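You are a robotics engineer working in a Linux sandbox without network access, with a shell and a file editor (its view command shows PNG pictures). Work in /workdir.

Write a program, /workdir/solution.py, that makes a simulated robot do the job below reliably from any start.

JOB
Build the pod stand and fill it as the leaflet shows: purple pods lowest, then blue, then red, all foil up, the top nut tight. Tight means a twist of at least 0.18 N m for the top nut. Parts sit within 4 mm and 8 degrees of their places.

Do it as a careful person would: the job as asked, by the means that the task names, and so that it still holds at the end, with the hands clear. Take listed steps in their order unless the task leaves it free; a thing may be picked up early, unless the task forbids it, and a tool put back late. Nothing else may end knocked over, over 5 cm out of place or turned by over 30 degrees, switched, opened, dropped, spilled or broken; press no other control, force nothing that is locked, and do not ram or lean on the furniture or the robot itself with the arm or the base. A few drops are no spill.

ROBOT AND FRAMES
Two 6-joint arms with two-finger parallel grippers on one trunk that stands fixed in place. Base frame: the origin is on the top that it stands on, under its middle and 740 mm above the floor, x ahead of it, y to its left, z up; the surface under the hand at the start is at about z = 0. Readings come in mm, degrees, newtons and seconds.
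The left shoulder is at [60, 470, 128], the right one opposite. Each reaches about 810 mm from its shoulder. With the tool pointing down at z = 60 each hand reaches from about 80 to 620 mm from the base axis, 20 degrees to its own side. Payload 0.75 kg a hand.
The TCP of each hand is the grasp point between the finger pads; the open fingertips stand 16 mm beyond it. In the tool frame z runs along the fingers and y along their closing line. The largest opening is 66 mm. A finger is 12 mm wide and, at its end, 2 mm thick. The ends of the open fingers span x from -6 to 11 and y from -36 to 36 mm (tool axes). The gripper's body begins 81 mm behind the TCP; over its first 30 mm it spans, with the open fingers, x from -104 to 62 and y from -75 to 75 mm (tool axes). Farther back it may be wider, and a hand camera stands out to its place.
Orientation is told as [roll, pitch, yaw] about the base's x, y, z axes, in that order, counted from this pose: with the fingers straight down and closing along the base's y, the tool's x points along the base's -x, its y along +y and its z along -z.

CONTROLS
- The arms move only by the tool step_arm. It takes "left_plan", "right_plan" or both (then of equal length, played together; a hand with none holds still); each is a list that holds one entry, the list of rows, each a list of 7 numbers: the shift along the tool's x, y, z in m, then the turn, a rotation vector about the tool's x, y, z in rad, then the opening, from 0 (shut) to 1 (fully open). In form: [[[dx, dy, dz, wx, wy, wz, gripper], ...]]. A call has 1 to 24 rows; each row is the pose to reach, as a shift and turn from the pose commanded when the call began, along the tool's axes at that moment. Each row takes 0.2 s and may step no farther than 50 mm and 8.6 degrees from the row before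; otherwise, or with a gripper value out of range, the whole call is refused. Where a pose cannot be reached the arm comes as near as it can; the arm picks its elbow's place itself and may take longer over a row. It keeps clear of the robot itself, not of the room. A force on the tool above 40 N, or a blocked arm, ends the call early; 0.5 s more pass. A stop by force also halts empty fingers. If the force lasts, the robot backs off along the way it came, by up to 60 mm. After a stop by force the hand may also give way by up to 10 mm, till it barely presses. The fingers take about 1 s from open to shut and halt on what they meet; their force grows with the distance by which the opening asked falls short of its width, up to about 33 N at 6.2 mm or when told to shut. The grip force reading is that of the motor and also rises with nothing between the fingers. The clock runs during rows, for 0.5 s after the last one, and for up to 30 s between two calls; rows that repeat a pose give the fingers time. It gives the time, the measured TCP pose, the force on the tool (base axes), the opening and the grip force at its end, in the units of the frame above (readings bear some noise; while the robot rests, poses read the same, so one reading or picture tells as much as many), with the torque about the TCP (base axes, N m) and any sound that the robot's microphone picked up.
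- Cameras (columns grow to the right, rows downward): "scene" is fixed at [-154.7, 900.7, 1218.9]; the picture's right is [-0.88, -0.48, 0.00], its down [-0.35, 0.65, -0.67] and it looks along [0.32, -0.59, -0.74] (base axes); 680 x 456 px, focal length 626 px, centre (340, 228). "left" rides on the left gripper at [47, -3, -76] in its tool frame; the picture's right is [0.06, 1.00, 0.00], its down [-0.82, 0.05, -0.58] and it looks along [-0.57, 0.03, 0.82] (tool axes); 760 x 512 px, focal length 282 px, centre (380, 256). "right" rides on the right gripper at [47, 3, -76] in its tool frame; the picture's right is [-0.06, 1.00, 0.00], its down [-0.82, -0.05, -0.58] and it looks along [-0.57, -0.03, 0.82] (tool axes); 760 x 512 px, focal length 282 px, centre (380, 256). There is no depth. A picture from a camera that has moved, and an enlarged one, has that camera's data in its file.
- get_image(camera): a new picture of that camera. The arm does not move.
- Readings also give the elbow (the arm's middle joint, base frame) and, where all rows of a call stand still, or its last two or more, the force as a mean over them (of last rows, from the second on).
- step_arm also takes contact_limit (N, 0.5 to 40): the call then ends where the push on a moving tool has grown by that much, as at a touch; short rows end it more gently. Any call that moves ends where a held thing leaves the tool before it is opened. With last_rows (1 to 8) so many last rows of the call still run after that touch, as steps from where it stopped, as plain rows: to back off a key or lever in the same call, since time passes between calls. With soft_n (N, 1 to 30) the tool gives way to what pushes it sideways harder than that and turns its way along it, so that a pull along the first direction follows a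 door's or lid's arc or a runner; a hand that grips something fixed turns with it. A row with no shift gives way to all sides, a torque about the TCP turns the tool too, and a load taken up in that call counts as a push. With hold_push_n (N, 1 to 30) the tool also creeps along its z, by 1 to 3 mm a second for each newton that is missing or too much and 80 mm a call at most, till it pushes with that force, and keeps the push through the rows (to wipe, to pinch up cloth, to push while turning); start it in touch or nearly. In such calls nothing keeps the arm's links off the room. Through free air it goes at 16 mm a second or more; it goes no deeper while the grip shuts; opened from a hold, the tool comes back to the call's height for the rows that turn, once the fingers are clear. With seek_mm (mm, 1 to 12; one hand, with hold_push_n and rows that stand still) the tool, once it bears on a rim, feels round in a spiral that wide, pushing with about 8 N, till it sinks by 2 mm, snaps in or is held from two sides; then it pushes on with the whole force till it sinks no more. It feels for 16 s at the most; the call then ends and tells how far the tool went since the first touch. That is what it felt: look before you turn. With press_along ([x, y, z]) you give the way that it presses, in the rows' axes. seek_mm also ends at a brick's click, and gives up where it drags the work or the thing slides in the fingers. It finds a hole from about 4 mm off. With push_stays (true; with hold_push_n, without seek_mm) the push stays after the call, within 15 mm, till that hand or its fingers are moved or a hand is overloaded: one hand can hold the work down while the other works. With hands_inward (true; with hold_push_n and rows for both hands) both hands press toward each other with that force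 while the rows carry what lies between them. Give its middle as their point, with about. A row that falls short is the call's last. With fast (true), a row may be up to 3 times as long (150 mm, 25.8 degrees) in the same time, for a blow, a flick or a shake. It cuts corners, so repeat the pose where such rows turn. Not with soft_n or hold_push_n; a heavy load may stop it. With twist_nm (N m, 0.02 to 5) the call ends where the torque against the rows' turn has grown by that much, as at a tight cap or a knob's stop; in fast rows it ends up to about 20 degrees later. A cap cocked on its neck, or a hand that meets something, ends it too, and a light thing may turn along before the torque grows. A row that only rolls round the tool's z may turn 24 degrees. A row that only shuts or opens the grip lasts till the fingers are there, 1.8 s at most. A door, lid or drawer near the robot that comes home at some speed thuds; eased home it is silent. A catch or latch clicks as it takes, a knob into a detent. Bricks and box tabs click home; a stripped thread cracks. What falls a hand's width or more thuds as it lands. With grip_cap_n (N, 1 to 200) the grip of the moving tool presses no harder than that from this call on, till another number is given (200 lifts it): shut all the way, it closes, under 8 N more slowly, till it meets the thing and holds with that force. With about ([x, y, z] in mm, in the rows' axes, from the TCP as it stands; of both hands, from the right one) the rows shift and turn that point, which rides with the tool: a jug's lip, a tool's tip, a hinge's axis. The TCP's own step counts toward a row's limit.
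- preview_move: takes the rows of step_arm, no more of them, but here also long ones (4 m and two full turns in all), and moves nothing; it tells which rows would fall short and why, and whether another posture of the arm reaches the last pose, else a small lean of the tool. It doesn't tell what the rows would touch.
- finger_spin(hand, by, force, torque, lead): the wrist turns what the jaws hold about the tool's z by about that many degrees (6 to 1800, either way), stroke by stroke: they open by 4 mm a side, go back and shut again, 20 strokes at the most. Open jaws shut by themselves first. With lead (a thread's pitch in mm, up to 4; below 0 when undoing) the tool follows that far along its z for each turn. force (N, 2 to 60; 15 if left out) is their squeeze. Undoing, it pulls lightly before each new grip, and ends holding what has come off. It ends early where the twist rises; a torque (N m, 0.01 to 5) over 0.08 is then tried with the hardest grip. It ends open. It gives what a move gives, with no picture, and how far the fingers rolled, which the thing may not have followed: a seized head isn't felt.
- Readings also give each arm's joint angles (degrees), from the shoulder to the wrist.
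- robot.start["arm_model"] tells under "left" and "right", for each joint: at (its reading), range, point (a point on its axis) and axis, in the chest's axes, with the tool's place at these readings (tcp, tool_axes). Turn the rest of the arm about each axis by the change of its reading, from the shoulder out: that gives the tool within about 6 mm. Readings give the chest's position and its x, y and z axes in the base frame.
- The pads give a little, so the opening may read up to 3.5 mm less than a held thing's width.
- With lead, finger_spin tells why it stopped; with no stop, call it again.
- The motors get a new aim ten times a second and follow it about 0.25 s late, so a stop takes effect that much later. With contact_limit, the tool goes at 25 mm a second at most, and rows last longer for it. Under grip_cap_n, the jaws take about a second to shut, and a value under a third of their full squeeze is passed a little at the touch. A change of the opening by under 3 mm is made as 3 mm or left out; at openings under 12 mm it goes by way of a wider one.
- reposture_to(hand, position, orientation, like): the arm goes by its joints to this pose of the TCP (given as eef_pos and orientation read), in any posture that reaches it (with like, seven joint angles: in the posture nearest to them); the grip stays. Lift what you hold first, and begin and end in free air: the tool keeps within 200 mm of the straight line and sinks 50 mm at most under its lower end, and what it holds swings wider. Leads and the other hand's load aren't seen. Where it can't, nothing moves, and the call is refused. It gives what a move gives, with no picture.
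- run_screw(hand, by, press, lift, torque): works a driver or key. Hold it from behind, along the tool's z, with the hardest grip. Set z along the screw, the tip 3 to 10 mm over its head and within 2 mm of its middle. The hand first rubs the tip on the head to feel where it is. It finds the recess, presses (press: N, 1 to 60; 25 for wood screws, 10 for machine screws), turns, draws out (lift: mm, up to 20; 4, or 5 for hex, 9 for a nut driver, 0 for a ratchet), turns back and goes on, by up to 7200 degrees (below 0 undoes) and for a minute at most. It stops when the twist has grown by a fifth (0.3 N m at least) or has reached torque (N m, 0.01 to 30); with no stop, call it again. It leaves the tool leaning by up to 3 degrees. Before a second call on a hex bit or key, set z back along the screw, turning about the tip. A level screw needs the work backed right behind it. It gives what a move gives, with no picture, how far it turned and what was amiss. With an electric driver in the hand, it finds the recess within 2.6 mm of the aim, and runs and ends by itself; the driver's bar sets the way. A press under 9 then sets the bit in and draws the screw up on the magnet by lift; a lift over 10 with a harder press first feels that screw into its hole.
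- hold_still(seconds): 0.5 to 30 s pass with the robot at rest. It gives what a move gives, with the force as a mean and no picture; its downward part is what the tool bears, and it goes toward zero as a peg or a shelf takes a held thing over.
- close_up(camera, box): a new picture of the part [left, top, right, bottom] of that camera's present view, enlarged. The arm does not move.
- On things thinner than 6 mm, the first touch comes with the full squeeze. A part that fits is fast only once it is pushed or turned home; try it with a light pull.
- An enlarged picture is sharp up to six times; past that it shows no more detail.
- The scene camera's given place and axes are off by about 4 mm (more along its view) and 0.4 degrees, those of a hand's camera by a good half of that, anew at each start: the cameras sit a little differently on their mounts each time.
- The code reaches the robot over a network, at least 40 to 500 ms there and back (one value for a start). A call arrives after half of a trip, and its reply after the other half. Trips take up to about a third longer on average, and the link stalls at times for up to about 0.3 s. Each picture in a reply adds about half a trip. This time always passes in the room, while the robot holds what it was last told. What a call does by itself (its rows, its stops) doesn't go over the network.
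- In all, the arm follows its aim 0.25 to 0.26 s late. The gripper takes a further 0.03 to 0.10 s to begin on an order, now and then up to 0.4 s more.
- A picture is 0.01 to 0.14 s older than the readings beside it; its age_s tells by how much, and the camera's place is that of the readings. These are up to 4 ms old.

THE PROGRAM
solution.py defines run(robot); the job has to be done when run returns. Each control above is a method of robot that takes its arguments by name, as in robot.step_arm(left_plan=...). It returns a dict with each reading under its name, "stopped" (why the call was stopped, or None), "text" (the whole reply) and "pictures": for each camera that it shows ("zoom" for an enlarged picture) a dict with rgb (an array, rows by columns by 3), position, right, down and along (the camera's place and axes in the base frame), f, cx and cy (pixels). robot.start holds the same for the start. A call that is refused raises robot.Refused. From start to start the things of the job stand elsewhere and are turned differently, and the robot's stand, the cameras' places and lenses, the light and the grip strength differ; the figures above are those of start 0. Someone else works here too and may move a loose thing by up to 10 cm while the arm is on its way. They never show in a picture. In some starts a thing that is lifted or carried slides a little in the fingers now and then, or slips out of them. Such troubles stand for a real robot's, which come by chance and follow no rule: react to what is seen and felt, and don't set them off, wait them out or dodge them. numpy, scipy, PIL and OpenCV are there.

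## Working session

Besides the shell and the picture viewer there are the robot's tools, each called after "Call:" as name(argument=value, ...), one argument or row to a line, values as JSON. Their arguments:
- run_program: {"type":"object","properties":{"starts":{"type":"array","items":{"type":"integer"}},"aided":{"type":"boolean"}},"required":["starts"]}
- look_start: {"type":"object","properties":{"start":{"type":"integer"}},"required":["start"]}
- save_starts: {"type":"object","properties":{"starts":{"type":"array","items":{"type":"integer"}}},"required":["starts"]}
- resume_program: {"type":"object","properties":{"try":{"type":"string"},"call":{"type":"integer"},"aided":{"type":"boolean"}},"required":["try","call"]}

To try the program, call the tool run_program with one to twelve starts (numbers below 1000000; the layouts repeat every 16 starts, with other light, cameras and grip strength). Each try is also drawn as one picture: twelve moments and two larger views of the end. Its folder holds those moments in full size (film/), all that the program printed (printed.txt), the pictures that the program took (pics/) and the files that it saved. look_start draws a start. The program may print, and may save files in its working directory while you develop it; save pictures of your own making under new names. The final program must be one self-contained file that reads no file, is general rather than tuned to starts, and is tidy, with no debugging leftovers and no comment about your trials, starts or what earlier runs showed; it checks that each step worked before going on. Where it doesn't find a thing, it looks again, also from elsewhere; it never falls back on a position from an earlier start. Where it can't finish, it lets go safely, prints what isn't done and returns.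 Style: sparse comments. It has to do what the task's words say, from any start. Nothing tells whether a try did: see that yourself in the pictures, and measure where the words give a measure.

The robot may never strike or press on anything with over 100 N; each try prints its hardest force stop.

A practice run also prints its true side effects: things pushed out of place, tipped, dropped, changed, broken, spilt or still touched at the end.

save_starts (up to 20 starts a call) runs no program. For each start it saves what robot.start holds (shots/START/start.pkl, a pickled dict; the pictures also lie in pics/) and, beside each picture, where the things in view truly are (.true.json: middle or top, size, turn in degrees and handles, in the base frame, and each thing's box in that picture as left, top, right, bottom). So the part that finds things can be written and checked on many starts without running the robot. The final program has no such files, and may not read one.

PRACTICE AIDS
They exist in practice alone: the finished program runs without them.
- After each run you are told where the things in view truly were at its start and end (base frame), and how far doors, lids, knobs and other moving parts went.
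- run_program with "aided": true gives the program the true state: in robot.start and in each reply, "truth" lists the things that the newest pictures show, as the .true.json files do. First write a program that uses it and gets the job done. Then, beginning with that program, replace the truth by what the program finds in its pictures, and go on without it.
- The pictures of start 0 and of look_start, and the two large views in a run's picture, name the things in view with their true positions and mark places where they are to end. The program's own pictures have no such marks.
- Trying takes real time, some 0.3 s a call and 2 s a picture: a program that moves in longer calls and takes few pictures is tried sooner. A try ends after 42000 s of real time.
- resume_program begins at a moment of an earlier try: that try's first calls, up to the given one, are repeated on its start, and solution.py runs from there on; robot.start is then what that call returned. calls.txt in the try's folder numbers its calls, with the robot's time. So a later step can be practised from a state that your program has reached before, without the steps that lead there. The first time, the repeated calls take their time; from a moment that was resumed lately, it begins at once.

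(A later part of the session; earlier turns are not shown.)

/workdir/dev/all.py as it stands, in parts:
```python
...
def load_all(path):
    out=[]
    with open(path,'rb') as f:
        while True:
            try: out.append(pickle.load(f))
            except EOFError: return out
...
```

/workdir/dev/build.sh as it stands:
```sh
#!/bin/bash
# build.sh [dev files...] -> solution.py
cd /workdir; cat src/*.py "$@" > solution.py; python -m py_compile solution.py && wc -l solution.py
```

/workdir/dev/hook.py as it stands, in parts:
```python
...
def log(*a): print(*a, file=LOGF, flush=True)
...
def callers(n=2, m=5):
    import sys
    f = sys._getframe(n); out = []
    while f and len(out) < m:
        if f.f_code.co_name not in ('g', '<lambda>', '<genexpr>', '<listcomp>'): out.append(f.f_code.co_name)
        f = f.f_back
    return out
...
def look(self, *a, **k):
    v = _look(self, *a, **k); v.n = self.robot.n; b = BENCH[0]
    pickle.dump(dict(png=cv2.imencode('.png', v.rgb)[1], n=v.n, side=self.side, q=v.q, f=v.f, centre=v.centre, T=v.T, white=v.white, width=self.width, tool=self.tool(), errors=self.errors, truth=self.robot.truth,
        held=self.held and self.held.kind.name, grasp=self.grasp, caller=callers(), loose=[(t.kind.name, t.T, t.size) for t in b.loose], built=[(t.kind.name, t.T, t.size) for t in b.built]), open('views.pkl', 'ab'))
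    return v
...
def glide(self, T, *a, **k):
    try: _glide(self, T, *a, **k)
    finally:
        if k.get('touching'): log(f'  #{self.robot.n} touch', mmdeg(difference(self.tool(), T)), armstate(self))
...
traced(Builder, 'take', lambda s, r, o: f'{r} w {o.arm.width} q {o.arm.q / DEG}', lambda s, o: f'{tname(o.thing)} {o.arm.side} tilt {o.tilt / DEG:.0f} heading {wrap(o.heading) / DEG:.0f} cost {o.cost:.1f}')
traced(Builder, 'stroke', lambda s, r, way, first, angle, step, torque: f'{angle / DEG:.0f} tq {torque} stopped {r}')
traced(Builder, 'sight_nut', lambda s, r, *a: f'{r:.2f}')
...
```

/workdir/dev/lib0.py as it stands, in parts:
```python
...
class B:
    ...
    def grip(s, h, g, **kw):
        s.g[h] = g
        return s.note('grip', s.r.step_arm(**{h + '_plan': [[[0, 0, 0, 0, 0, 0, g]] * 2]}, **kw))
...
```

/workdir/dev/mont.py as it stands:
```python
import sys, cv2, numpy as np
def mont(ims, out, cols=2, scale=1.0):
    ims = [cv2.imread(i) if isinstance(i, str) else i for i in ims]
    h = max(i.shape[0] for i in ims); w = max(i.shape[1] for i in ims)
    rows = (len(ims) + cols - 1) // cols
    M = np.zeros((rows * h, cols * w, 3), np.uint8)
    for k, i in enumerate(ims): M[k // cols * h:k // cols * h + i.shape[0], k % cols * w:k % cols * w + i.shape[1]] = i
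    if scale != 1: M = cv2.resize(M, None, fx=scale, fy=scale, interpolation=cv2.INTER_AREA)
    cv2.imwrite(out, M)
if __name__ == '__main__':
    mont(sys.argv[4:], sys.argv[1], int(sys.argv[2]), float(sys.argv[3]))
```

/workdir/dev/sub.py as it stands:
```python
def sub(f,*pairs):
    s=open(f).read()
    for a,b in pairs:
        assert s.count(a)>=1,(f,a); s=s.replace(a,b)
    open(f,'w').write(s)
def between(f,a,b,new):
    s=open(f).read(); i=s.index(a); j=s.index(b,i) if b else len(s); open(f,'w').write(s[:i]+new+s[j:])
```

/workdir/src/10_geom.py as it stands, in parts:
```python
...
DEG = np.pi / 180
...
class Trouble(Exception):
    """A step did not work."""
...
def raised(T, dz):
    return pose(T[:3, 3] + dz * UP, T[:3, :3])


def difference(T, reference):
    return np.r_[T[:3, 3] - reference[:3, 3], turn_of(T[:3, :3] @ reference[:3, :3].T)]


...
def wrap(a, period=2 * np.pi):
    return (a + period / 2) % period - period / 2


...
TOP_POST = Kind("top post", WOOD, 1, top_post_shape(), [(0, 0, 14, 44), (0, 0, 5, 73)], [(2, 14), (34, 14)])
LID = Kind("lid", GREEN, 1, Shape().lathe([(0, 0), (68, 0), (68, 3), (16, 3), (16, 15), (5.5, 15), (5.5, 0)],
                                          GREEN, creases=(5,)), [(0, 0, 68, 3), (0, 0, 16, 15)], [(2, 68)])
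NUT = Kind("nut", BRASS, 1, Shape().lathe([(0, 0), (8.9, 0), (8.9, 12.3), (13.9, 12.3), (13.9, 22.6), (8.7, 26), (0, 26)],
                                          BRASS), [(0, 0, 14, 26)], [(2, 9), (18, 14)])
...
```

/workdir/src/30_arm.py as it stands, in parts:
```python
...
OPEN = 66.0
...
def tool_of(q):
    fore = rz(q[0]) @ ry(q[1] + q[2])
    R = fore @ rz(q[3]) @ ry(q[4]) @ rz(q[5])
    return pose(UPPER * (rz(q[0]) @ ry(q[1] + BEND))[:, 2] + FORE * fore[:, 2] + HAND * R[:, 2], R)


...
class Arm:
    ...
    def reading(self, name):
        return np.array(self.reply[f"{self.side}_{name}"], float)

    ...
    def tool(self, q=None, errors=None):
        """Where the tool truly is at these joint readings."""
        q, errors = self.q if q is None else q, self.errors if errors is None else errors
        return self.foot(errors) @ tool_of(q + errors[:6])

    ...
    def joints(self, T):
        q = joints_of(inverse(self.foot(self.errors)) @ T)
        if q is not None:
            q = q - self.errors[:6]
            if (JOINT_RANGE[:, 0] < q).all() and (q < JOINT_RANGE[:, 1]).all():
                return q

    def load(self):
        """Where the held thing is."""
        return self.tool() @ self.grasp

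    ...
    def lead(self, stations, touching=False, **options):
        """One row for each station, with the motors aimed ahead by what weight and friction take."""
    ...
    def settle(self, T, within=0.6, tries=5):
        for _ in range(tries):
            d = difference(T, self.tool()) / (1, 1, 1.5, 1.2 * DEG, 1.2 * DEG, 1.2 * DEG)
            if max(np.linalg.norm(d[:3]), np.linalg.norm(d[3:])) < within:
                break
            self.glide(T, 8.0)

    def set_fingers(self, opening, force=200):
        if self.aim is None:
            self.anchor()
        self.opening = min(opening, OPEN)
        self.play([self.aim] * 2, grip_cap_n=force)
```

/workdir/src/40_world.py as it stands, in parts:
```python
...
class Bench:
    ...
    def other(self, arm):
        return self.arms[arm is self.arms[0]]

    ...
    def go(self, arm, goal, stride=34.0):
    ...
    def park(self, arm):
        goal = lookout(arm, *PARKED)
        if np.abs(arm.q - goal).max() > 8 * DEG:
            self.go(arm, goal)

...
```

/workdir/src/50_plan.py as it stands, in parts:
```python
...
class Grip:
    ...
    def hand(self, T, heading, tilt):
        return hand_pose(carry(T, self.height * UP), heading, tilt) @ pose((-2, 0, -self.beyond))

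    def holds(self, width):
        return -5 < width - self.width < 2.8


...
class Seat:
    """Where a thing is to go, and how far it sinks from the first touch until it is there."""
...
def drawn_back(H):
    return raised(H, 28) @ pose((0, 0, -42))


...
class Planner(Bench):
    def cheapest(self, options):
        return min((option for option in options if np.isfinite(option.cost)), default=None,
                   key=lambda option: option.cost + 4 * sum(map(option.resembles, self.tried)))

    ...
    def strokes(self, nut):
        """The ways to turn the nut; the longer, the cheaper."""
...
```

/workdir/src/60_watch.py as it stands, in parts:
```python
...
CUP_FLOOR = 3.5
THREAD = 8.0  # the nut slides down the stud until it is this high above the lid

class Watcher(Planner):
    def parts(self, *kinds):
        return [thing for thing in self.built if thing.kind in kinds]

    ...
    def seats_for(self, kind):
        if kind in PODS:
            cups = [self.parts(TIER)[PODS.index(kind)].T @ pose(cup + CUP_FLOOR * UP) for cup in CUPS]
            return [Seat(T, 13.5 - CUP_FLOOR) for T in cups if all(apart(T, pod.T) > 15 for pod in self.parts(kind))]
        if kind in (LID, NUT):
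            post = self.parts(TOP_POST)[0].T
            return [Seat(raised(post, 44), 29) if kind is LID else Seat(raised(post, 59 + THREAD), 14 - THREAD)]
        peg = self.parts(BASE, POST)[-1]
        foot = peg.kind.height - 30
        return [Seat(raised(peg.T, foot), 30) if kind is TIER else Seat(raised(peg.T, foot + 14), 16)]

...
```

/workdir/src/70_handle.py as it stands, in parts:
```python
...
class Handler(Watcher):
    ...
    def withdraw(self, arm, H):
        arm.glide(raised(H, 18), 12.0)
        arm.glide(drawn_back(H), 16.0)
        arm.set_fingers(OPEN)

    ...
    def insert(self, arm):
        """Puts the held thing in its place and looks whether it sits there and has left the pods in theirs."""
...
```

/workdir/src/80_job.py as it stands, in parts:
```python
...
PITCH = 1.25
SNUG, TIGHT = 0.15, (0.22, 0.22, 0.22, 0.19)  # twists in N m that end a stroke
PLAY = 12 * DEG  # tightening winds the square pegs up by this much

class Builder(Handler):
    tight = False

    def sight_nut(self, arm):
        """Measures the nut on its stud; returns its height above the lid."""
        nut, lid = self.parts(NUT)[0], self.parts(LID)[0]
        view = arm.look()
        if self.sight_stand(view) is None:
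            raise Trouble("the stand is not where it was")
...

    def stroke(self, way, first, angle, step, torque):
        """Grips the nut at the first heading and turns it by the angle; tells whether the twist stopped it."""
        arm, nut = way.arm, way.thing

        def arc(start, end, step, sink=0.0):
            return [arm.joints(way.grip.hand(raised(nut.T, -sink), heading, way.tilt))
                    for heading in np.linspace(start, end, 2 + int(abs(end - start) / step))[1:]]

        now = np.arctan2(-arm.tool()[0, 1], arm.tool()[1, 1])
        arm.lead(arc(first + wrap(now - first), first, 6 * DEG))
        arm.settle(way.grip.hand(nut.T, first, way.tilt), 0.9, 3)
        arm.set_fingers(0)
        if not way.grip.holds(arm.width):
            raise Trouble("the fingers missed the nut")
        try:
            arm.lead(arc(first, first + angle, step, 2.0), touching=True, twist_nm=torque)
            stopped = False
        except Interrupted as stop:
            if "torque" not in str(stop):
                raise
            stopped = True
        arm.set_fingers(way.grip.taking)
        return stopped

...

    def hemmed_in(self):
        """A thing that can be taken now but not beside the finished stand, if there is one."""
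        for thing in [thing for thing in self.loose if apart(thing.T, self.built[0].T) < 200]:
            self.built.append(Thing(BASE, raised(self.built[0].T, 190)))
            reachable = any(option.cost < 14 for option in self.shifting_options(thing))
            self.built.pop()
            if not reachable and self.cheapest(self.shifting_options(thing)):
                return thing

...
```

```bash
cd /workdir && grep -h "^way\|^near\|^snap\|^released\|'name'" runs/026_start0/log.txt | cut -c1-260; cat > dev/tq.py <<'EOF'
import sys; sys.path.insert(0,'/workdir/dev')
exec(open('/workdir/dev/all.py').read())
R=pickle.load(open(f'/workdir/runs/{sys.argv[1]}/rec.pkl','rb'))
def torques(r):
    q=r['q']; T=tool_of(q); J=np.array([difference(tool_of(q+d),T) for d in np.eye(6)*1e-6])*1e6
    return J@np.r_[r['F']/1000,r['M']]
free={(r['tag'][-1],r['a']):r for r in R if r['tag'].startswith('free')}
for r in R:
    if r['tag'].startswith('free'): continue
    f=free['+' if r['a']>0 else '-',r['a']]
    y=r['yaws']
    if abs(r['a'])%6==0 or r['tag']=='undo' and r['a']<40: print(r['tag'],r['a'],'Mz %.2f free %.2f | t6 %.3f free %.3f net %.2f'%(r['M'][2],f['M'][2],torques(r)[5],torques(f)[5],(torques(r)[5]-torques(f)[5])/r['H'][2,2]),' '.join(f'{k[:3]}{k[-3:] if k[:3] in ("pos","tie") else ""}:{v:.0f}' for k,v in y.items() if not k.endswith(('r23','t67','r81'))))
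EOF
python dev/tq.py 026_start0
```

```text
way left 33.0 360.0 105.0
{'name': 'stand roof', 'centre': [345.0, 20.0, 199.0], 'size': [136.0, 136.0, 17.0], 'yaw': -120.0, 'tilt': 0, 'foot_top_z': [190.0, 207.0]}
{'name': 'top nut', 'centre': [345.0, 20.0, 220.0], 'size': [28.0, 28.0, 26.0], 'yaw': -180.0, 'tilt': 0, 'foot_top_z': [207.0, 233.0]}
near {'tier81': -5.0, 'post125': 85.0, 'tier139': 173.0, 'post67': -3.0, 'tier23': -89.0, 'post183': 172.0, 'roof199': -120.0, 'nut220': -180.0}
snap 587
released {'tier81': 0.0, 'post125': 95.0, 'tier139': -177.0, 'post67': 2.0, 'tier23': -90.0, 'post183': -172.0, 'roof198': -105.0, 'nut220': 107.0}
released {'tier81': 0.0, 'post125': 95.0, 'tier139': -177.0, 'post67': 2.0, 'tier23': -90.0, 'post183': -173.0, 'roof198': -106.0, 'nut220': 98.0}
released {'tier81': 0.0, 'post125': 95.0, 'tier139': -177.0, 'post67': 2.0, 'tier23': -90.0, 'post183': -172.0, 'roof199': -105.0, 'nut220': -170.0}
tight1 -6 Mz 0.09 free 0.17 | t6 -0.031 free -0.120 net -0.11 pos125:85 tie139:173 pos183:172 roo:-121 nut:175
tight1 -12 Mz 0.17 free 0.10 | t6 -0.069 free -0.057 net 0.01 pos125:85 tie139:173 pos183:172 roo:-121 nut:168
tight1 -18 Mz 0.17 free 0.10 | t6 -0.078 free -0.043 net 0.04 pos125:84 tie139:173 pos183:172 roo:-121 nut:163
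tight1 -24 Mz 0.14 free 0.10 | t6 -0.060 free -0.061 net -0.00 pos125:84 tie139:173 pos183:172 roo:-121 nut:157
tight1 -30 Mz 0.15 free 0.08 | t6 -0.067 free -0.049 net 0.02 pos125:84 tie139:173 pos183:172 roo:-121 nut:150
tight1 -36 Mz 0.09 free 0.14 | t6 -0.024 free -0.146 net -0.15 pos125:84 tie139:173 pos183:172 roo:-121 nut:145
tight1 -42 Mz 0.12 free 0.09 | t6 -0.062 free -0.056 net 0.01 pos125:84 tie139:173 pos183:172 roo:-121 nut:139
tight1 -48 Mz 0.10 free 0.08 | t6 -0.086 free -0.048 net 0.04 pos125:84 tie139:173 pos183:172 roo:-121 nut:133
tight1 -54 Mz 0.06 free 0.03 | t6 -0.075 free -0.021 net 0.06 pos125:84 tie139:173 pos183:172 roo:-121 nut:127
tight1 -60 Mz 0.10 free 0.08 | t6 -0.067 free -0.062 net 0.01 pos125:84 tie139:173 pos183:172 roo:-121 nut:121
tight1 -66 Mz 0.14 free 0.06 | t6 -0.072 free -0.029 net 0.05 pos125:84 tie139:173 pos183:171 roo:-122 nut:114
tight1 -72 Mz 0.08 free 0.07 | t6 -0.031 free -0.040 net -0.01 pos125:84 tie139:172 pos183:170 roo:-122 nut:108
tight1 -78 Mz 0.22 free 0.10 | t6 -0.155 free -0.079 net 0.09 pos125:83 tie139:171 pos183:169 roo:-124 nut:103
tight1 -84 Mz 0.30 free 0.07 | t6 -0.245 free -0.102 net 0.17 pos125:82 tie139:170 pos183:167 roo:-126 nut:97
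tight1 -90 Mz 0.32 free 0.03 | t6 -0.230 free -0.063 net 0.20 pos125:80 tie139:169 pos183:165 roo:-127 nut:91
tight1 -96 Mz 0.44 free 0.09 | t6 -0.356 free -0.050 net 0.36 pos125:79 tie139:167 pos183:163 roo:-130 nut:85
tight2 -6 Mz 0.08 free 0.17 | t6 -0.038 free -0.120 net -0.10 pos125:94 tie139:-178 pos183:-178 roo:-111 nut:102
tight2 -12 Mz 0.16 free 0.10 | t6 -0.099 free -0.057 net 0.05 pos125:88 tie139:176 pos183:176 roo:-117 nut:95
tight2 -18 Mz 0.18 free 0.10 | t6 -0.092 free -0.043 net 0.06 pos125:83 tie139:171 pos183:170 roo:-123 nut:90
tight2 -24 Mz 0.35 free 0.10 | t6 -0.249 free -0.061 net 0.23 pos125:80 tie139:167 pos183:164 roo:-128 nut:84
tight2 -30 Mz 0.53 free 0.08 | t6 -0.434 free -0.049 net 0.46 pos125:78 tie139:166 pos183:162 roo:-131 nut:79
tight2 -36 Mz 0.61 free 0.14 | t6 -0.536 free -0.146 net 0.47 pos125:77 tie139:165 pos183:161 roo:-132 nut:74
tight2 -42 Mz 0.53 free 0.09 | t6 -0.466 free -0.056 net 0.49 pos125:78 tie139:165 pos183:161 roo:-132 nut:73
tight2 -48 Mz 0.43 free 0.08 | t6 -0.349 free -0.048 net 0.36 pos125:79 tie139:167 pos183:163 roo:-130 nut:75
tight2 -54 Mz 0.53 free 0.03 | t6 -0.466 free -0.021 net 0.53 pos125:78 tie139:165 pos183:161 roo:-131 nut:73
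undo 3 Mz -0.21 free -0.08 | t6 0.169 free 0.100 net -0.08 pos125:96 tie139:-176 pos183:-170 roo:-103 nut:101
undo 6 Mz -0.29 free -0.11 | t6 0.192 free 0.073 net -0.14 pos125:98 tie139:-174 pos183:-168 roo:-100 nut:104
undo 9 Mz -0.41 free -0.14 | t6 0.257 free 0.075 net -0.22 pos125:100 tie139:-172 pos183:-165 roo:-98 nut:107
undo 12 Mz -0.35 free -0.15 | t6 0.245 free 0.093 net -0.18 pos125:100 tie139:-172 pos183:-165 roo:-97 nut:107
undo 15 Mz -0.42 free -0.08 | t6 0.318 free 0.041 net -0.33 pos125:101 tie139:-171 pos183:-164 roo:-97 nut:108
undo 18 Mz -0.46 free -0.13 | t6 0.351 free 0.066 net -0.34 pos125:101 tie139:-171 pos183:-163 roo:-96 nut:110
undo 21 Mz -0.50 free -0.06 | t6 0.399 free 0.045 net -0.42 pos125:102 tie139:-170 pos183:-162 roo:-95 nut:112
undo 24 Mz -0.46 free -0.09 | t6 0.391 free 0.054 net -0.40 pos125:101 tie139:-171 pos183:-163 roo:-96 nut:115
undo 27 Mz -0.37 free -0.08 | t6 0.238 free 0.055 net -0.22 pos125:100 tie139:-172 pos183:-164 roo:-97 nut:118
undo 30 Mz -0.30 free -0.08 | t6 0.250 free 0.056 net -0.23 pos125:100 tie139:-173 pos183:-165 roo:-98 nut:121
undo 33 Mz -0.22 free -0.07 | t6 0.149 free 0.055 net -0.11 pos125:99 tie139:-174 pos182:-167 roo:-99 nut:124
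undo 36 Mz -0.18 free -0.06 | t6 0.165 free 0.037 net -0.15 pos125:97 tie139:-176 pos183:-169 roo:-102 nut:127
undo 39 Mz -0.15 free -0.09 | t6 0.083 free 0.079 net -0.00 pos125:96 tie139:-176 pos182:-170 roo:-103 nut:130
undo 42 Mz -0.09 free -0.08 | t6 0.086 free 0.086 net -0.00 pos125:96 tie139:-177 pos182:-171 roo:-103 nut:133
undo 48 Mz -0.15 free -0.09 | t6 0.136 free 0.069 net -0.08 pos125:96 tie139:-177 pos183:-172 roo:-104 nut:139
undo 54 Mz -0.04 free -0.08 | t6 0.031 free 0.074 net 0.05 pos125:95 tie139:-177 pos183:-172 roo:-105 nut:145
undo 60 Mz -0.10 free -0.10 | t6 0.081 free 0.052 net -0.03 pos125:95 tie139:-177 pos183:-172 roo:-105 nut:151
undo 66 Mz -0.13 free -0.05 | t6 0.117 free 0.069 net -0.06 pos125:95 tie139:-177 pos183:-172 roo:-105 nut:157
undo 72 Mz -0.12 free -0.09 | t6 0.059 free 0.048 net -0.01 pos125:95 tie139:-177 pos182:-172 roo:-105 nut:163
undo 78 Mz -0.06 free -0.09 | t6 0.133 free 0.051 net -0.10 pos125:95 tie139:-177 pos183:-172 roo:-105 nut:169
undo 84 Mz -0.13 free -0.08 | t6 0.121 free 0.041 net -0.10 pos125:95 tie139:-177 pos183:-172 roo:-105 nut:175
undo 90 Mz -0.12 free -0.07 | t6 0.141 free 0.041 net -0.12 pos125:95 tie139:-177 pos183:-172 roo:-105 nut:-179
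undo 96 Mz -0.06 free -0.11 | t6 0.108 free 0.090 net -0.02 pos125:95 tie139:-177 pos183:-172 roo:-105 nut:-173
```

```bash
cd /workdir
python - <<'EOF'
import sys; sys.path.insert(0,'/workdir/dev')
from sub import *
sub('src/10_geom.py',('(16, 3), (16, 15), (5.5, 15), (5.5, 0)]','(16, 3), (16, 16.5), (5.5, 17), (5.5, 0)]'),('[(0, 0, 68, 3), (0, 0, 16, 15)]','[(0, 0, 68, 3), (0, 0, 16, 17)]'))
sub('src/60_watch.py',('THREAD = 8.0','THREAD = 7.3'),('Seat(raised(post, 59 + THREAD), 14 - THREAD)','Seat(raised(post, 61 + THREAD), 12 - THREAD)'))
between('src/80_job.py','SNUG, TIGHT','class Builder','''SNUG, TIGHT = 0.15, (0.33, 0.26, 0.2)  # twists in N m that end a stroke
WIND_UP = 13 * DEG  # how far tightening twists the stack of square pegs


''')
between('src/80_job.py','    def stroke(','    def hemmed_in','''    def stroke(self, way, first, angle, step, torque, unwind):
        """Grips the nut at the first heading and turns it clockwise; tells whether the twist stopped it."""
        arm, nut = way.arm, way.thing

        def heading():
            return first + wrap(np.arctan2(-arm.tool()[0, 1], arm.tool()[1, 1]) - first)

        def arc(end, step, sink=0.0):
            headings = np.linspace(heading(), end, 2 + int(abs(end - heading()) / step))[1:]
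            return [arm.joints(way.grip.hand(raised(nut.T, -sink), h, way.tilt)) for h in headings]

        arm.lead(arc(first, 6 * DEG))
        arm.settle(way.grip.hand(nut.T, first, way.tilt), 0.9, 3)
        arm.set_fingers(0)
        if not way.grip.holds(arm.width):
            raise Trouble("the fingers missed the nut")
        try:
            arm.lead(arc(first - angle, step, 2.0), touching=True, twist_nm=torque)
            stopped = False
        except Interrupted as stop:
            if "torque" not in str(stop):
                raise
            stopped = True
        if unwind:
            arm.lead(arc(heading() + unwind, step, 1.0), touching=True)
        arm.set_fingers(way.grip.taking)
        return stopped

    def tighten(self):
        """Runs the nut down stroke by stroke and tightens it."""
        way = self.cheapest(self.strokes(self.parts(NUT)[0]))
        if way is None:
            raise Trouble("the nut cannot be reached")
        self.tried.append(way)
        arm, nut, middle = way.arm, way.thing, way.heading - way.span / 2
        self.park(self.other(arm))
        arm.opening = OPEN
        self.go(arm, arm.joints(drawn_back(way.grip.hand(nut.T, middle, way.tilt))))
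        self.sight_nut(arm)
        arm.opening = way.grip.taking
        for height in (15, 0):
            arm.glide(raised(way.grip.hand(nut.T, middle, way.tilt), height), 10.0)
        for _ in range(int(1.5 * THREAD / PITCH * 2 * np.pi / way.span)):
            stopped = self.stroke(way, way.heading, way.span, 5 * DEG, SNUG, 0)
            if self.sight_nut(arm) < 1.5 and stopped:
                break
        else:
            raise Trouble("the nut does not run down")
        angle = min(way.span, 60 * DEG)
        if not any(self.stroke(way, middle + angle / 2, angle, 2.5 * DEG, torque, WIND_UP) for torque in TIGHT):
            raise Trouble("the nut does not come tight")
        self.withdraw(arm, arm.tool())
        if self.sight_nut(arm) > 1.5:
            raise Trouble("the nut is not down on the lid")
        self.tight = True

''')
sub('dev/hook.py',('lambda s, r, way, first, angle, step, torque:','lambda s, r, way, first, angle, step, torque, unwind:'))
EOF
cat > dev/r.py <<'EOF'

RESUME = ('026_start0', 587)
def truth_yaws(b, arm, nut):
    out = {}
    arm.look(nut.T[:3, 3] + (0, 0, 24), 14)
    for t in b.robot.truth:
        if 'coffee' not in t['name']: out[t['name'].split()[-1] + str(round(t['centre'][2]))] = t['yaw']
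    get = lambda *ks: next(out[k] for k in ks if k in out)
    post = get('post183', 'post182', 'post184'); nutyaw = get('nut220', 'nut221', 'nut219')
    return f"post {wrap(post, 90):.0f} tier3 {wrap(out['tier139'], 90):.0f} tier1 {wrap(out['tier23'], 90):.0f} past seat {-62 - wrap(nutyaw - post, 360):.0f}"
_play = Arm.play
def play(self, aims, **k):
    try: _play(self, aims, **k)
    finally:
        if 'stroke' in callers(2, 4) and self.width < 30 or 'set_fingers' in callers(2, 1): log('   ', callers(2, 2), len(aims), k, truth_yaws(BENCH[0], self, BENCH[0].built[-1]), 'Mz', self.reading('moment')[2])
Arm.play = play
def main(b):
    way = b.cheapest(b.strokes(b.parts(NUT)[0])); arm, nut, middle = way.arm, way.thing, way.heading - way.span / 2
    for rep in range(4):
        for _ in range(4):
            if b.stroke(way, way.heading, way.span, 5 * DEG, SNUG, 0): break
        b.sight_nut(arm)
        b.stroke(way, middle + 30 * DEG, 60 * DEG, 2.5 * DEG, (0.33, 0.33, 0.26, 0.2)[rep], WIND_UP)
        log('loosen'); b.stroke(way, way.heading - way.span, -(70 + 9 * rep) * DEG, 5 * DEG, 3, 0)
    b.withdraw(arm, arm.tool())
EOF
dev/build.sh dev/hook.py dev/r.py
```

```text
1991 solution.py
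```

Call:
resume_program(
  try="026_start0",
  call=587,
  aided=true,
)

```text
start 0: the program ran to its end; ended at 1163 s after 21 calls; force stops 0; side effects: none; picture: runs/027_start0/film.png
truly, at the start (base frame, mm): pod tier middle [366.0, 185.0, 7.0], turned -3.0 degrees; ristretto coffee pod middle [265.0, -115.0, 14.0], turned 4.0 degrees; ristretto coffee pod middle [193.0, -80.0, 14.0], turned 123.0 degrees; ristretto coffee pod middle [479.0, -211.0, 14.0], turned -130.0 degrees; ristretto coffee pod middle [168.0, -348.0, 14.0], turned 158.0 degrees; post middle [387.0, -189.0, 37.0], turned 75.0 degrees; pod tier middle [303.0, 347.0, 7.0], turned -97.0 degrees; lungo coffee pod middle [331.0, -92.0, 14.0], turned 9.0 degrees; lungo coffee pod middle [418.0, -348.0, 14.0], turned -103.0 degrees; lungo coffee pod middle [206.0, -247.0, 14.0], turned 91.0 degrees; lungo coffee pod middle [229.0, -451.0, 14.0], turned -118.0 degrees; post middle [501.0, 61.0, 37.0], turned 17.0 degrees; pod tier middle [562.0, 245.0, 7.0], turned -73.0 degrees; decaf coffee pod middle [494.0, -293.0, 14.0], turned 30.0 degrees; decaf coffee pod middle [486.0, -404.0, 14.0], turned 140.0 degrees; decaf coffee pod middle [279.0, -177.0, 14.0], turned -3.0 degrees
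truly, at the end (base frame, mm): pod tier middle [345.0, 20.0, 81.0], turned -4.0 degrees; ristretto coffee pod middle [298.0, 19.0, 34.0], turned 139.0 degrees; ristretto coffee pod middle [394.0, 21.0, 34.0], turned -115.0 degrees; ristretto coffee pod middle [345.0, 68.0, 34.0], turned 40.0 degrees; post middle [345.0, 20.0, 125.0], turned 85.0 degrees; pod tier middle [345.0, 20.0, 139.0], turned 175.0 degrees; lungo coffee pod middle [349.0, 67.0, 92.0], turned -10.0 degrees; lungo coffee pod middle [392.0, 17.0, 92.0], turned 23.0 degrees; lungo coffee pod middle [298.0, 24.0, 92.0], turned 165.0 degrees; post middle [345.0, 20.0, 67.0], turned -2.0 degrees; pod tier middle [345.0, 20.0, 23.0], turned -89.0 degrees; decaf coffee pod middle [350.0, 67.0, 150.0], turned 38.0 degrees; decaf coffee pod middle [298.0, 25.0, 150.0], turned 150.0 degrees; stand roof middle [345.0, 20.0, 198.0], turned -118.0 degrees; top nut middle [345.0, 20.0, 220.0], turned 104.0 degrees; pod stand leaflet middle [654.0, -271.0, 133.0], turned -90.0 degrees
Stopped: a move was refused: the rows must be a list of 1 to 24 entries. Not done: tighten the nut.
```

```bash
cd /workdir && python - <<'EOF'
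import sys; sys.path.insert(0,'/workdir/dev')
from sub import *
sub('src/80_job.py',('np.linspace(heading(), end, 2 + int(abs(end - heading()) / step))[1:]','np.linspace(heading(), end, min(2 + int(abs(end - heading()) / step), 24))[1:]'))
EOF
dev/build.sh dev/hook.py dev/r.py
```

```text
1991 solution.py
```

Call:
resume_program(
  try="026_start0",
  call=587,
  aided=true,
)

```text
start 0: the program ran to its end; ended at 1140 s after 3 calls; force stops 0; side effects: ps knob is still touched; picture: runs/028_start0/film.png
truly, at the start (base frame, mm): pod tier middle [366.0, 185.0, 7.0], turned -3.0 degrees; ristretto coffee pod middle [265.0, -115.0, 14.0], turned 4.0 degrees; ristretto coffee pod middle [193.0, -80.0, 14.0], turned 123.0 degrees; ristretto coffee pod middle [479.0, -211.0, 14.0], turned -130.0 degrees; ristretto coffee pod middle [168.0, -348.0, 14.0], turned 158.0 degrees; post middle [387.0, -189.0, 37.0], turned 75.0 degrees; pod tier middle [303.0, 347.0, 7.0], turned -97.0 degrees; lungo coffee pod middle [331.0, -92.0, 14.0], turned 9.0 degrees; lungo coffee pod middle [418.0, -348.0, 14.0], turned -103.0 degrees; lungo coffee pod middle [206.0, -247.0, 14.0], turned 91.0 degrees; lungo coffee pod middle [229.0, -451.0, 14.0], turned -118.0 degrees; post middle [501.0, 61.0, 37.0], turned 17.0 degrees; pod tier middle [562.0, 245.0, 7.0], turned -73.0 degrees; decaf coffee pod middle [494.0, -293.0, 14.0], turned 30.0 degrees; decaf coffee pod middle [486.0, -404.0, 14.0], turned 140.0 degrees; decaf coffee pod middle [279.0, -177.0, 14.0], turned -3.0 degrees
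truly, at the end (base frame, mm): pod tier middle [345.0, 20.0, 81.0], turned -4.0 degrees; ristretto coffee pod middle [394.0, 21.0, 34.0], turned -115.0 degrees; ristretto coffee pod middle [345.0, 68.0, 34.0], turned 40.0 degrees; post middle [345.0, 20.0, 125.0], turned 85.0 degrees; pod tier middle [345.0, 20.0, 139.0], turned 173.0 degrees; lungo coffee pod middle [349.0, 67.0, 91.0], turned -10.0 degrees; lungo coffee pod middle [392.0, 17.0, 92.0], turned 23.0 degrees; lungo coffee pod middle [298.0, 24.0, 91.0], turned 165.0 degrees; post middle [345.0, 20.0, 67.0], turned -3.0 degrees; pod tier middle [345.0, 20.0, 23.0], turned -89.0 degrees; decaf coffee pod middle [350.0, 68.0, 149.0], turned 36.0 degrees; decaf coffee pod middle [298.0, 26.0, 149.0], turned 149.0 degrees; stand roof middle [345.0, 21.0, 199.0], turned -120.0 degrees; top nut middle [345.0, 21.0, 220.0], turned -180.0 degrees; stand base middle [345.0, 20.0, 23.0], turned -90.0 degrees; pod stand leaflet middle [654.0, -271.0, 133.0], turned -90.0 degrees
CRASHED 21 StopIteration
```

```bash
cd /workdir && grep -v 'fit#\|settle\|set_fingers w' runs/028_start0/log.txt | sed "s/stopped in row \([0-9]*\).*/stop row \1/; s/'//g" | cut -c1-150 | head -80
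```

```text
 >#587 strokes 
  #590 set_fingers raised StopIteration: 
  #590 stroke raised StopIteration: 
Traceback (most recent call last):
  File "solution.py", line 1964, in run
    try: _run(spy)
         ~~~~^^^^^
  File "solution.py", line 1835, in run
    builder.build()
    ~~~~~~~~~~~~~^^
  File "solution.py", line 1949, in <lambda>
    Builder.build = lambda b: main(b)
                              ~~~~^^^
  File "solution.py", line 1987, in main
    if b.stroke(way, way.heading, way.span, 5 * DEG, SNUG, 0): break
       ~~~~~~~~^^^^^^^^^^^^^^^^^^^^^^^^^^^^^^^^^^^^^^^^^^^^^^
  File "solution.py", line 1891, in g
    try: r = f(self, *a, **k)
             ~^^^^^^^^^^^^^^^
  File "solution.py", line 1702, in stroke
    arm.set_fingers(0)
    ~~~~~~~~~~~~~~~^^^
  File "solution.py", line 1891, in g
    try: r = f(self, *a, **k)
             ~^^^^^^^^^^^^^^^
  File "solution.py", line 811, in set_fingers
    self.play([self.aim] * 2, grip_cap_n=force)
    ~~~~~~~~~^^^^^^^^^^^^^^^^^^^^^^^^^^^^^^^^^^
  File "solution.py", line 1981, in play
    if stroke in callers(2, 4) and self.width < 30 or set_fingers in callers(2, 1): log(   , callers(2, 2), len(aims), k, truth_yaws(BENCH[0], self, B
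                                                                                                                                ~~~~~~~~~~^^^^^^^^^^^^
  File "solution.py", line 1975, in truth_yaws
    post = get(post183, post182, post184); nutyaw = get(nut220, nut221, nut219)
  File "solution.py", line 1974, in <lambda>
    get = lambda *ks: next(out[k] for k in ks if k in out)
                      ~~~~^^^^^^^^^^^^^^^^^^^^^^^^^^^^^^^^
StopIteration

END #590 t 1140.3 cpu 1
```

```bash
cd /workdir && python - <<'EOF'
import sys; sys.path.insert(0,'/workdir/dev')
from sub import *
sub('dev/r.py',("get = lambda *ks: next(out[k] for k in ks if k in out)","get = lambda *ks: next((out[k] for k in ks if k in out), np.nan)"),("out['tier139']","get('tier139')"),("out['tier23']","get('tier23')"),("    arm.look(nut.T[:3, 3] + (0, 0, 24), 14)\n    for t in b.robot.truth:","    arm.look(); tr = list(b.robot.truth); arm.look(nut.T[:3, 3] + (0, 0, 24), 14)\n    for t in tr + b.robot.truth:"))
EOF
dev/build.sh dev/hook.py dev/r.py
```

```text
1991 solution.py
```

Call:
resume_program(
  try="026_start0",
  call=587,
  aided=true,
)

```text
start 0: the program ran to its end; ended at 1301 s after 160 calls; force stops 0; side effects: none; picture: runs/029_start0/film.png
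truly, at the start (base frame, mm): pod tier middle [366.0, 185.0, 7.0], turned -3.0 degrees; ristretto coffee pod middle [265.0, -115.0, 14.0], turned 4.0 degrees; ristretto coffee pod middle [193.0, -80.0, 14.0], turned 123.0 degrees; ristretto coffee pod middle [479.0, -211.0, 14.0], turned -130.0 degrees; ristretto coffee pod middle [168.0, -348.0, 14.0], turned 158.0 degrees; post middle [387.0, -189.0, 37.0], turned 75.0 degrees; pod tier middle [303.0, 347.0, 7.0], turned -97.0 degrees; lungo coffee pod middle [331.0, -92.0, 14.0], turned 9.0 degrees; lungo coffee pod middle [418.0, -348.0, 14.0], turned -103.0 degrees; lungo coffee pod middle [206.0, -247.0, 14.0], turned 91.0 degrees; lungo coffee pod middle [229.0, -451.0, 14.0], turned -118.0 degrees; post middle [501.0, 61.0, 37.0], turned 17.0 degrees; pod tier middle [562.0, 245.0, 7.0], turned -73.0 degrees; decaf coffee pod middle [494.0, -293.0, 14.0], turned 30.0 degrees; decaf coffee pod middle [486.0, -404.0, 14.0], turned 140.0 degrees; decaf coffee pod middle [279.0, -177.0, 14.0], turned -3.0 degrees
truly, at the end (base frame, mm): pod tier middle [345.0, 20.0, 81.0], turned 0.0 degrees; ristretto coffee pod middle [298.0, 19.0, 34.0], turned 139.0 degrees; ristretto coffee pod middle [393.0, 21.0, 34.0], turned -115.0 degrees; ristretto coffee pod middle [345.0, 68.0, 34.0], turned 40.0 degrees; post middle [345.0, 20.0, 125.0], turned 95.0 degrees; pod tier middle [345.0, 20.0, 139.0], turned -173.0 degrees; lungo coffee pod middle [345.0, 67.0, 92.0], turned -5.0 degrees; lungo coffee pod middle [392.0, 20.0, 92.0], turned 28.0 degrees; lungo coffee pod middle [298.0, 20.0, 92.0], turned 170.0 degrees; post middle [345.0, 20.0, 67.0], turned 2.0 degrees; pod tier middle [345.0, 20.0, 23.0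], turned -90.0 degrees; decaf coffee pod middle [340.0, 67.0, 149.0], turned 49.0 degrees; decaf coffee pod middle [298.0, 15.0, 149.0], turned 162.0 degrees; stand roof middle [345.0, 20.0, 199.0], turned -104.0 degrees; top nut middle [345.0, 20.0, 220.0], turned -154.0 degrees; pod stand leaflet middle [654.0, -271.0, 133.0], turned -90.0 degrees
The stand is built and filled, and its nut is tight.
```

```bash
cd /workdir && grep -v 'fit#\|settle\|set_fingers w' runs/029_start0/log.txt | sed "s/stopped in row \([0-9]*\).*/stop row \1/; s/'//g; s/grip_cap_n: 200//" | cut -c1-130 | head -80
```

```text
 >#587 strokes 
    [set_fingers, stroke] 2 {} post nan tier3 -7 tier1 1 past seat nan Mz -0.04
    !#592 step_arm stop row 18
    [lead, stroke] 22 {twist_nm: 0.15} post nan tier3 -9 tier1 1 past seat nan Mz 0.02
    [set_fingers, stroke] 2 {} post nan tier3 -5 tier1 1 past seat nan Mz 0.03
  #598 stroke 105 tq 0.15 stopped True
  #599 sight_nut 0.23
    [set_fingers, stroke] 2 {} post nan tier3 -5 tier1 1 past seat nan Mz -0.01
    !#604 step_arm stop row 10
    [lead, stroke] 24 {twist_nm: 0.33} post nan tier3 -12 tier1 1 past seat nan Mz 0.23
    [lead, stroke] 7 {} post nan tier3 -5 tier1 1 past seat nan Mz -0.07
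    [set_fingers, stroke] 2 {} post nan tier3 -5 tier1 1 past seat nan Mz -0.1
  #613 stroke 60 tq 0.33 stopped True
loosen
    [set_fingers, stroke] 2 {} post nan tier3 -5 tier1 1 past seat nan Mz 0.09
    [lead, stroke] 16 {twist_nm: 3} post nan tier3 5 tier1 1 past seat nan Mz -0.1
    [set_fingers, stroke] 2 {} post nan tier3 5 tier1 1 past seat nan Mz -0.05
  #624 stroke -70 tq 3 stopped False
    [set_fingers, stroke] 2 {} post nan tier3 5 tier1 1 past seat nan Mz -0.11
    !#630 step_arm stop row 15
    [lead, stroke] 23 {twist_nm: 0.15} post nan tier3 -8 tier1 0 past seat nan Mz 0.05
    [set_fingers, stroke] 2 {} post nan tier3 -5 tier1 0 past seat nan Mz -0.01
  #636 stroke 105 tq 0.15 stopped True
  #637 sight_nut 0.09
    [set_fingers, stroke] 2 {} post nan tier3 -5 tier1 0 past seat nan Mz 0.07
    !#645 step_arm stop row 8
    [lead, stroke] 24 {twist_nm: 0.33} post nan tier3 -10 tier1 0 past seat nan Mz 0.21
    [lead, stroke] 7 {} post nan tier3 -5 tier1 0 past seat nan Mz -0.08
    [set_fingers, stroke] 2 {} post nan tier3 -5 tier1 0 past seat nan Mz -0.09
  #654 stroke 60 tq 0.33 stopped True
loosen
    [set_fingers, stroke] 2 {} post nan tier3 -5 tier1 0 past seat nan Mz -0.01
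    [lead, stroke] 17 {twist_nm: 3} post nan tier3 5 tier1 0 past seat nan Mz -0.1
    [set_fingers, stroke] 2 {} post nan tier3 5 tier1 0 past seat nan Mz -0.05
  #666 stroke -79 tq 3 stopped False
    [set_fingers, stroke] 2 {} post nan tier3 5 tier1 0 past seat nan Mz -0.02
    !#671 step_arm stop row 18
    [lead, stroke] 23 {twist_nm: 0.15} post nan tier3 -8 tier1 0 past seat nan Mz 0.01
    [set_fingers, stroke] 2 {} post nan tier3 -4 tier1 0 past seat nan Mz 0.02
  #677 stroke 105 tq 0.15 stopped True
  #678 sight_nut 0.07
    [set_fingers, stroke] 2 {} post nan tier3 -4 tier1 0 past seat nan Mz -0.07
    !#683 step_arm stop row 6
    [lead, stroke] 24 {twist_nm: 0.26} post nan tier3 -9 tier1 0 past seat nan Mz 0.15
    [lead, stroke] 7 {} post nan tier3 -2 tier1 0 past seat nan Mz -0.09
    [set_fingers, stroke] 2 {} post nan tier3 -2 tier1 0 past seat nan Mz -0.07
  #692 stroke 60 tq 0.26 stopped True
loosen
    [set_fingers, stroke] 2 {} post nan tier3 -2 tier1 0 past seat nan Mz 0.08
    [lead, stroke] 19 {twist_nm: 3} post nan tier3 6 tier1 0 past seat nan Mz -0.17
    [set_fingers, stroke] 2 {} post nan tier3 5 tier1 0 past seat nan Mz 0.01
  #702 stroke -88 tq 3 stopped False
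    [set_fingers, stroke] 2 {} post nan tier3 5 tier1 0 past seat nan Mz -0.06
    !#707 step_arm stop row 21
    [lead, stroke] 23 {twist_nm: 0.15} post nan tier3 -8 tier1 0 past seat nan Mz 0.08
    [set_fingers, stroke] 2 {} post nan tier3 -3 tier1 0 past seat nan Mz -0.01
  #713 stroke 105 tq 0.15 stopped True
  #714 sight_nut 0.13
    [set_fingers, stroke] 2 {} post nan tier3 -3 tier1 0 past seat nan Mz -0.05
    !#721 step_arm stop row 4
    [lead, stroke] 24 {twist_nm: 0.2} post nan tier3 -6 tier1 0 past seat nan Mz 0.11
    [lead, stroke] 7 {} post nan tier3 1 tier1 0 past seat nan Mz -0.11
    [set_fingers, stroke] 2 {} post nan tier3 1 tier1 0 past seat nan Mz -0.03
  #730 stroke 60 tq 0.2 stopped True
loosen
    [set_fingers, stroke] 2 {} post nan tier3 1 tier1 0 past seat nan Mz 0.06
    [lead, stroke] 21 {twist_nm: 3} post nan tier3 7 tier1 0 past seat nan Mz -0.09
    [set_fingers, stroke] 2 {} post nan tier3 7 tier1 0 past seat nan Mz -0.02
  #741 stroke -97 tq 3 stopped False
    [set_fingers, withdraw] 2 {} post nan tier3 7 tier1 0 past seat nan Mz 0.0
END #747 t 1300.6 cpu 5
```

```bash
cd /workdir && python - <<'EOF'
exec(open('/workdir/dev/all.py').read())
for run in ('026_start0','029_start0'):
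    V=load_all(f'/workdir/runs/{run}/views.pkl')
    Z=[d for d in V if d['f']>400]
    for d in Z[:1]+Z[5:7]: print(run,d['n'],d['f'],d['centre'],[(t['name'],t['centre'][2]) for t in d['truth'] if 'coffee' not in t['name']],len(d['truth']))
EOF
```

```text
026_start0 587 3907.0 [435.4 304.4] [('pod tier', 81.0), ('post', 125.0), ('pod tier', 139.0), ('post', 67.0), ('pod tier', 23.0), ('threaded post', 183.0), ('stand roof', 199.0), ('top nut', 220.0)] 16
026_start0 673 3901.4 [483.6 428.7] [('pod tier', 81.0), ('post', 125.0), ('pod tier', 139.0), ('post', 67.0), ('pod tier', 23.0), ('threaded post', 183.0), ('stand roof', 199.0), ('top nut', 220.0)] 16
026_start0 675 3907.0 [476.9 429. ] [('pod tier', 81.0), ('post', 125.0), ('pod tier', 139.0), ('post', 67.0), ('pod tier', 23.0), ('threaded post', 183.0), ('stand roof', 199.0), ('top nut', 220.0)] 16
029_start0 591 3907.0 [435.4 401.3] [('pod tier', 81.0), ('post', 125.0), ('pod tier', 139.0), ('pod tier', 23.0), ('stand roof', 199.0), ('top nut', 220.0), ('stand base', 23.0), ('pod stand leaflet', 133.0)] 13
029_start0 610 3973.7 [464.4 495.3] [('pod tier', 81.0), ('post', 125.0), ('pod tier', 139.0), ('pod tier', 23.0), ('stand roof', 198.0), ('top nut', 220.0), ('stand base', 23.0), ('pod stand leaflet', 133.0)] 13
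029_start0 613 3907.0 [504.5 498.2] [('pod tier', 81.0), ('post', 125.0), ('pod tier', 139.0), ('pod tier', 23.0), ('stand roof', 198.0), ('top nut', 220.0), ('stand base', 23.0), ('pod stand leaflet', 133.0)] 13
```

```bash
cd /workdir && cat > dev/tq2.py <<'EOF'
exec(open('/workdir/dev/all.py').read())
V=load_all(f'/workdir/runs/{sys.argv[1]}/views.pkl')
for d in [d for d in V if d['f']>400]:
    y={t['name']+(str(round(t['centre'][2])) if 'tier' in t['name'] else ''):t['yaw'] for t in d['truth']}
    if 'top nut' in y: print(d['n'],[c for c in d['caller'] if c in('lead','set_fingers')],'w',d['width'],'post %.0f tier3 %.0f past %.0f'%(wrap(y['stand roof']+293,90),wrap(y['pod tier139'],90),wrap(-62-(y['top nut']-y['stand roof']-293),360)))
EOF
python dev/tq2.py 029_start0
```

```text
591 ['set_fingers'] w 26.9 post -7 tier3 -7 past -69
594 ['lead'] w 26.9 post -11 tier3 -9 past 9
598 ['set_fingers'] w 43.7 post -5 tier3 -5 past 9
603 ['set_fingers'] w 26.6 post -5 tier3 -5 past 9
606 ['lead'] w 26.6 post -17 tier3 -12 past 19
610 ['lead'] w 26.6 post -4 tier3 -5 past 19
613 ['set_fingers'] w 43.7 post -4 tier3 -5 past 19
618 ['set_fingers'] w 26.9 post -4 tier3 -5 past 19
621 ['lead'] w 26.9 post 9 tier3 5 past -38
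624 ['set_fingers'] w 43.7 post 8 tier3 5 past -38
629 ['set_fingers'] w 26.6 post 8 tier3 5 past -38
632 ['lead'] w 26.6 post -10 tier3 -8 past 10
636 ['set_fingers'] w 43.7 post -6 tier3 -5 past 9
644 ['set_fingers'] w 26.6 post -6 tier3 -5 past 9
647 ['lead'] w 26.6 post -15 tier3 -10 past 17
651 ['lead'] w 26.6 post -2 tier3 -5 past 17
654 ['set_fingers'] w 43.7 post -2 tier3 -5 past 17
660 ['set_fingers'] w 26.6 post -2 tier3 -5 past 17
663 ['lead'] w 26.6 post 9 tier3 5 past -51
666 ['set_fingers'] w 43.7 post 9 tier3 5 past -51
670 ['set_fingers'] w 26.9 post 9 tier3 5 past -51
673 ['lead'] w 26.9 post -11 tier3 -8 past 9
677 ['set_fingers'] w 43.7 post -5 tier3 -4 past 9
682 ['set_fingers'] w 26.6 post -5 tier3 -4 past 9
685 ['lead'] w 26.6 post -13 tier3 -9 past 14
689 ['lead'] w 26.6 post 0 tier3 -2 past 14
692 ['set_fingers'] w 43.7 post 0 tier3 -2 past 14
696 ['set_fingers'] w 26.6 post -1 tier3 -2 past 13
699 ['lead'] w 26.6 post 9 tier3 6 past -65
702 ['set_fingers'] w 43.7 post 8 tier3 5 past -65
706 ['set_fingers'] w 26.6 post 9 tier3 5 past -64
709 ['lead'] w 26.6 post -11 tier3 -8 past 10
713 ['set_fingers'] w 43.7 post -4 tier3 -3 past 10
720 ['set_fingers'] w 26.6 post -4 tier3 -3 past 10
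723 ['lead'] w 26.6 post -11 tier3 -6 past 11
727 ['lead'] w 26.6 post 2 tier3 1 past 11
730 ['set_fingers'] w 43.7 post 2 tier3 1 past 11
735 ['set_fingers'] w 26.6 post 1 tier3 1 past 10
738 ['lead'] w 26.6 post 9 tier3 7 past -80
741 ['set_fingers'] w 43.7 post 9 tier3 7 past -79
746 ['set_fingers'] w 65.5 post 9 tier3 7 past -79
```

```bash
cd /workdir && sed -i 's/^WIND_UP = 13 \* DEG/WIND_UP = 16 * DEG/' src/80_job.py
cat > dev/s.sh <<'EOF'
#!/bin/bash
# s.sh N : summary of the last N runs
for d in $(ls -d /workdir/runs/*/ | tail -${1:-1}); do echo "--- $(basename $d)"; grep -h 'TROUBLE\|survey\|^END\|search\|>#.* shift\|forget\|Error\|REFUSED\|!#\|take False' $d/log.txt | grep -v 'torque grew' | sed 's/  */ /g; s/\[ /[/g' | cut -c1-${W:-170} | head -${H:-25}; done
EOF
chmod +x dev/s.sh; dev/build.sh dev/hook.py
```

```text
1966 solution.py
```

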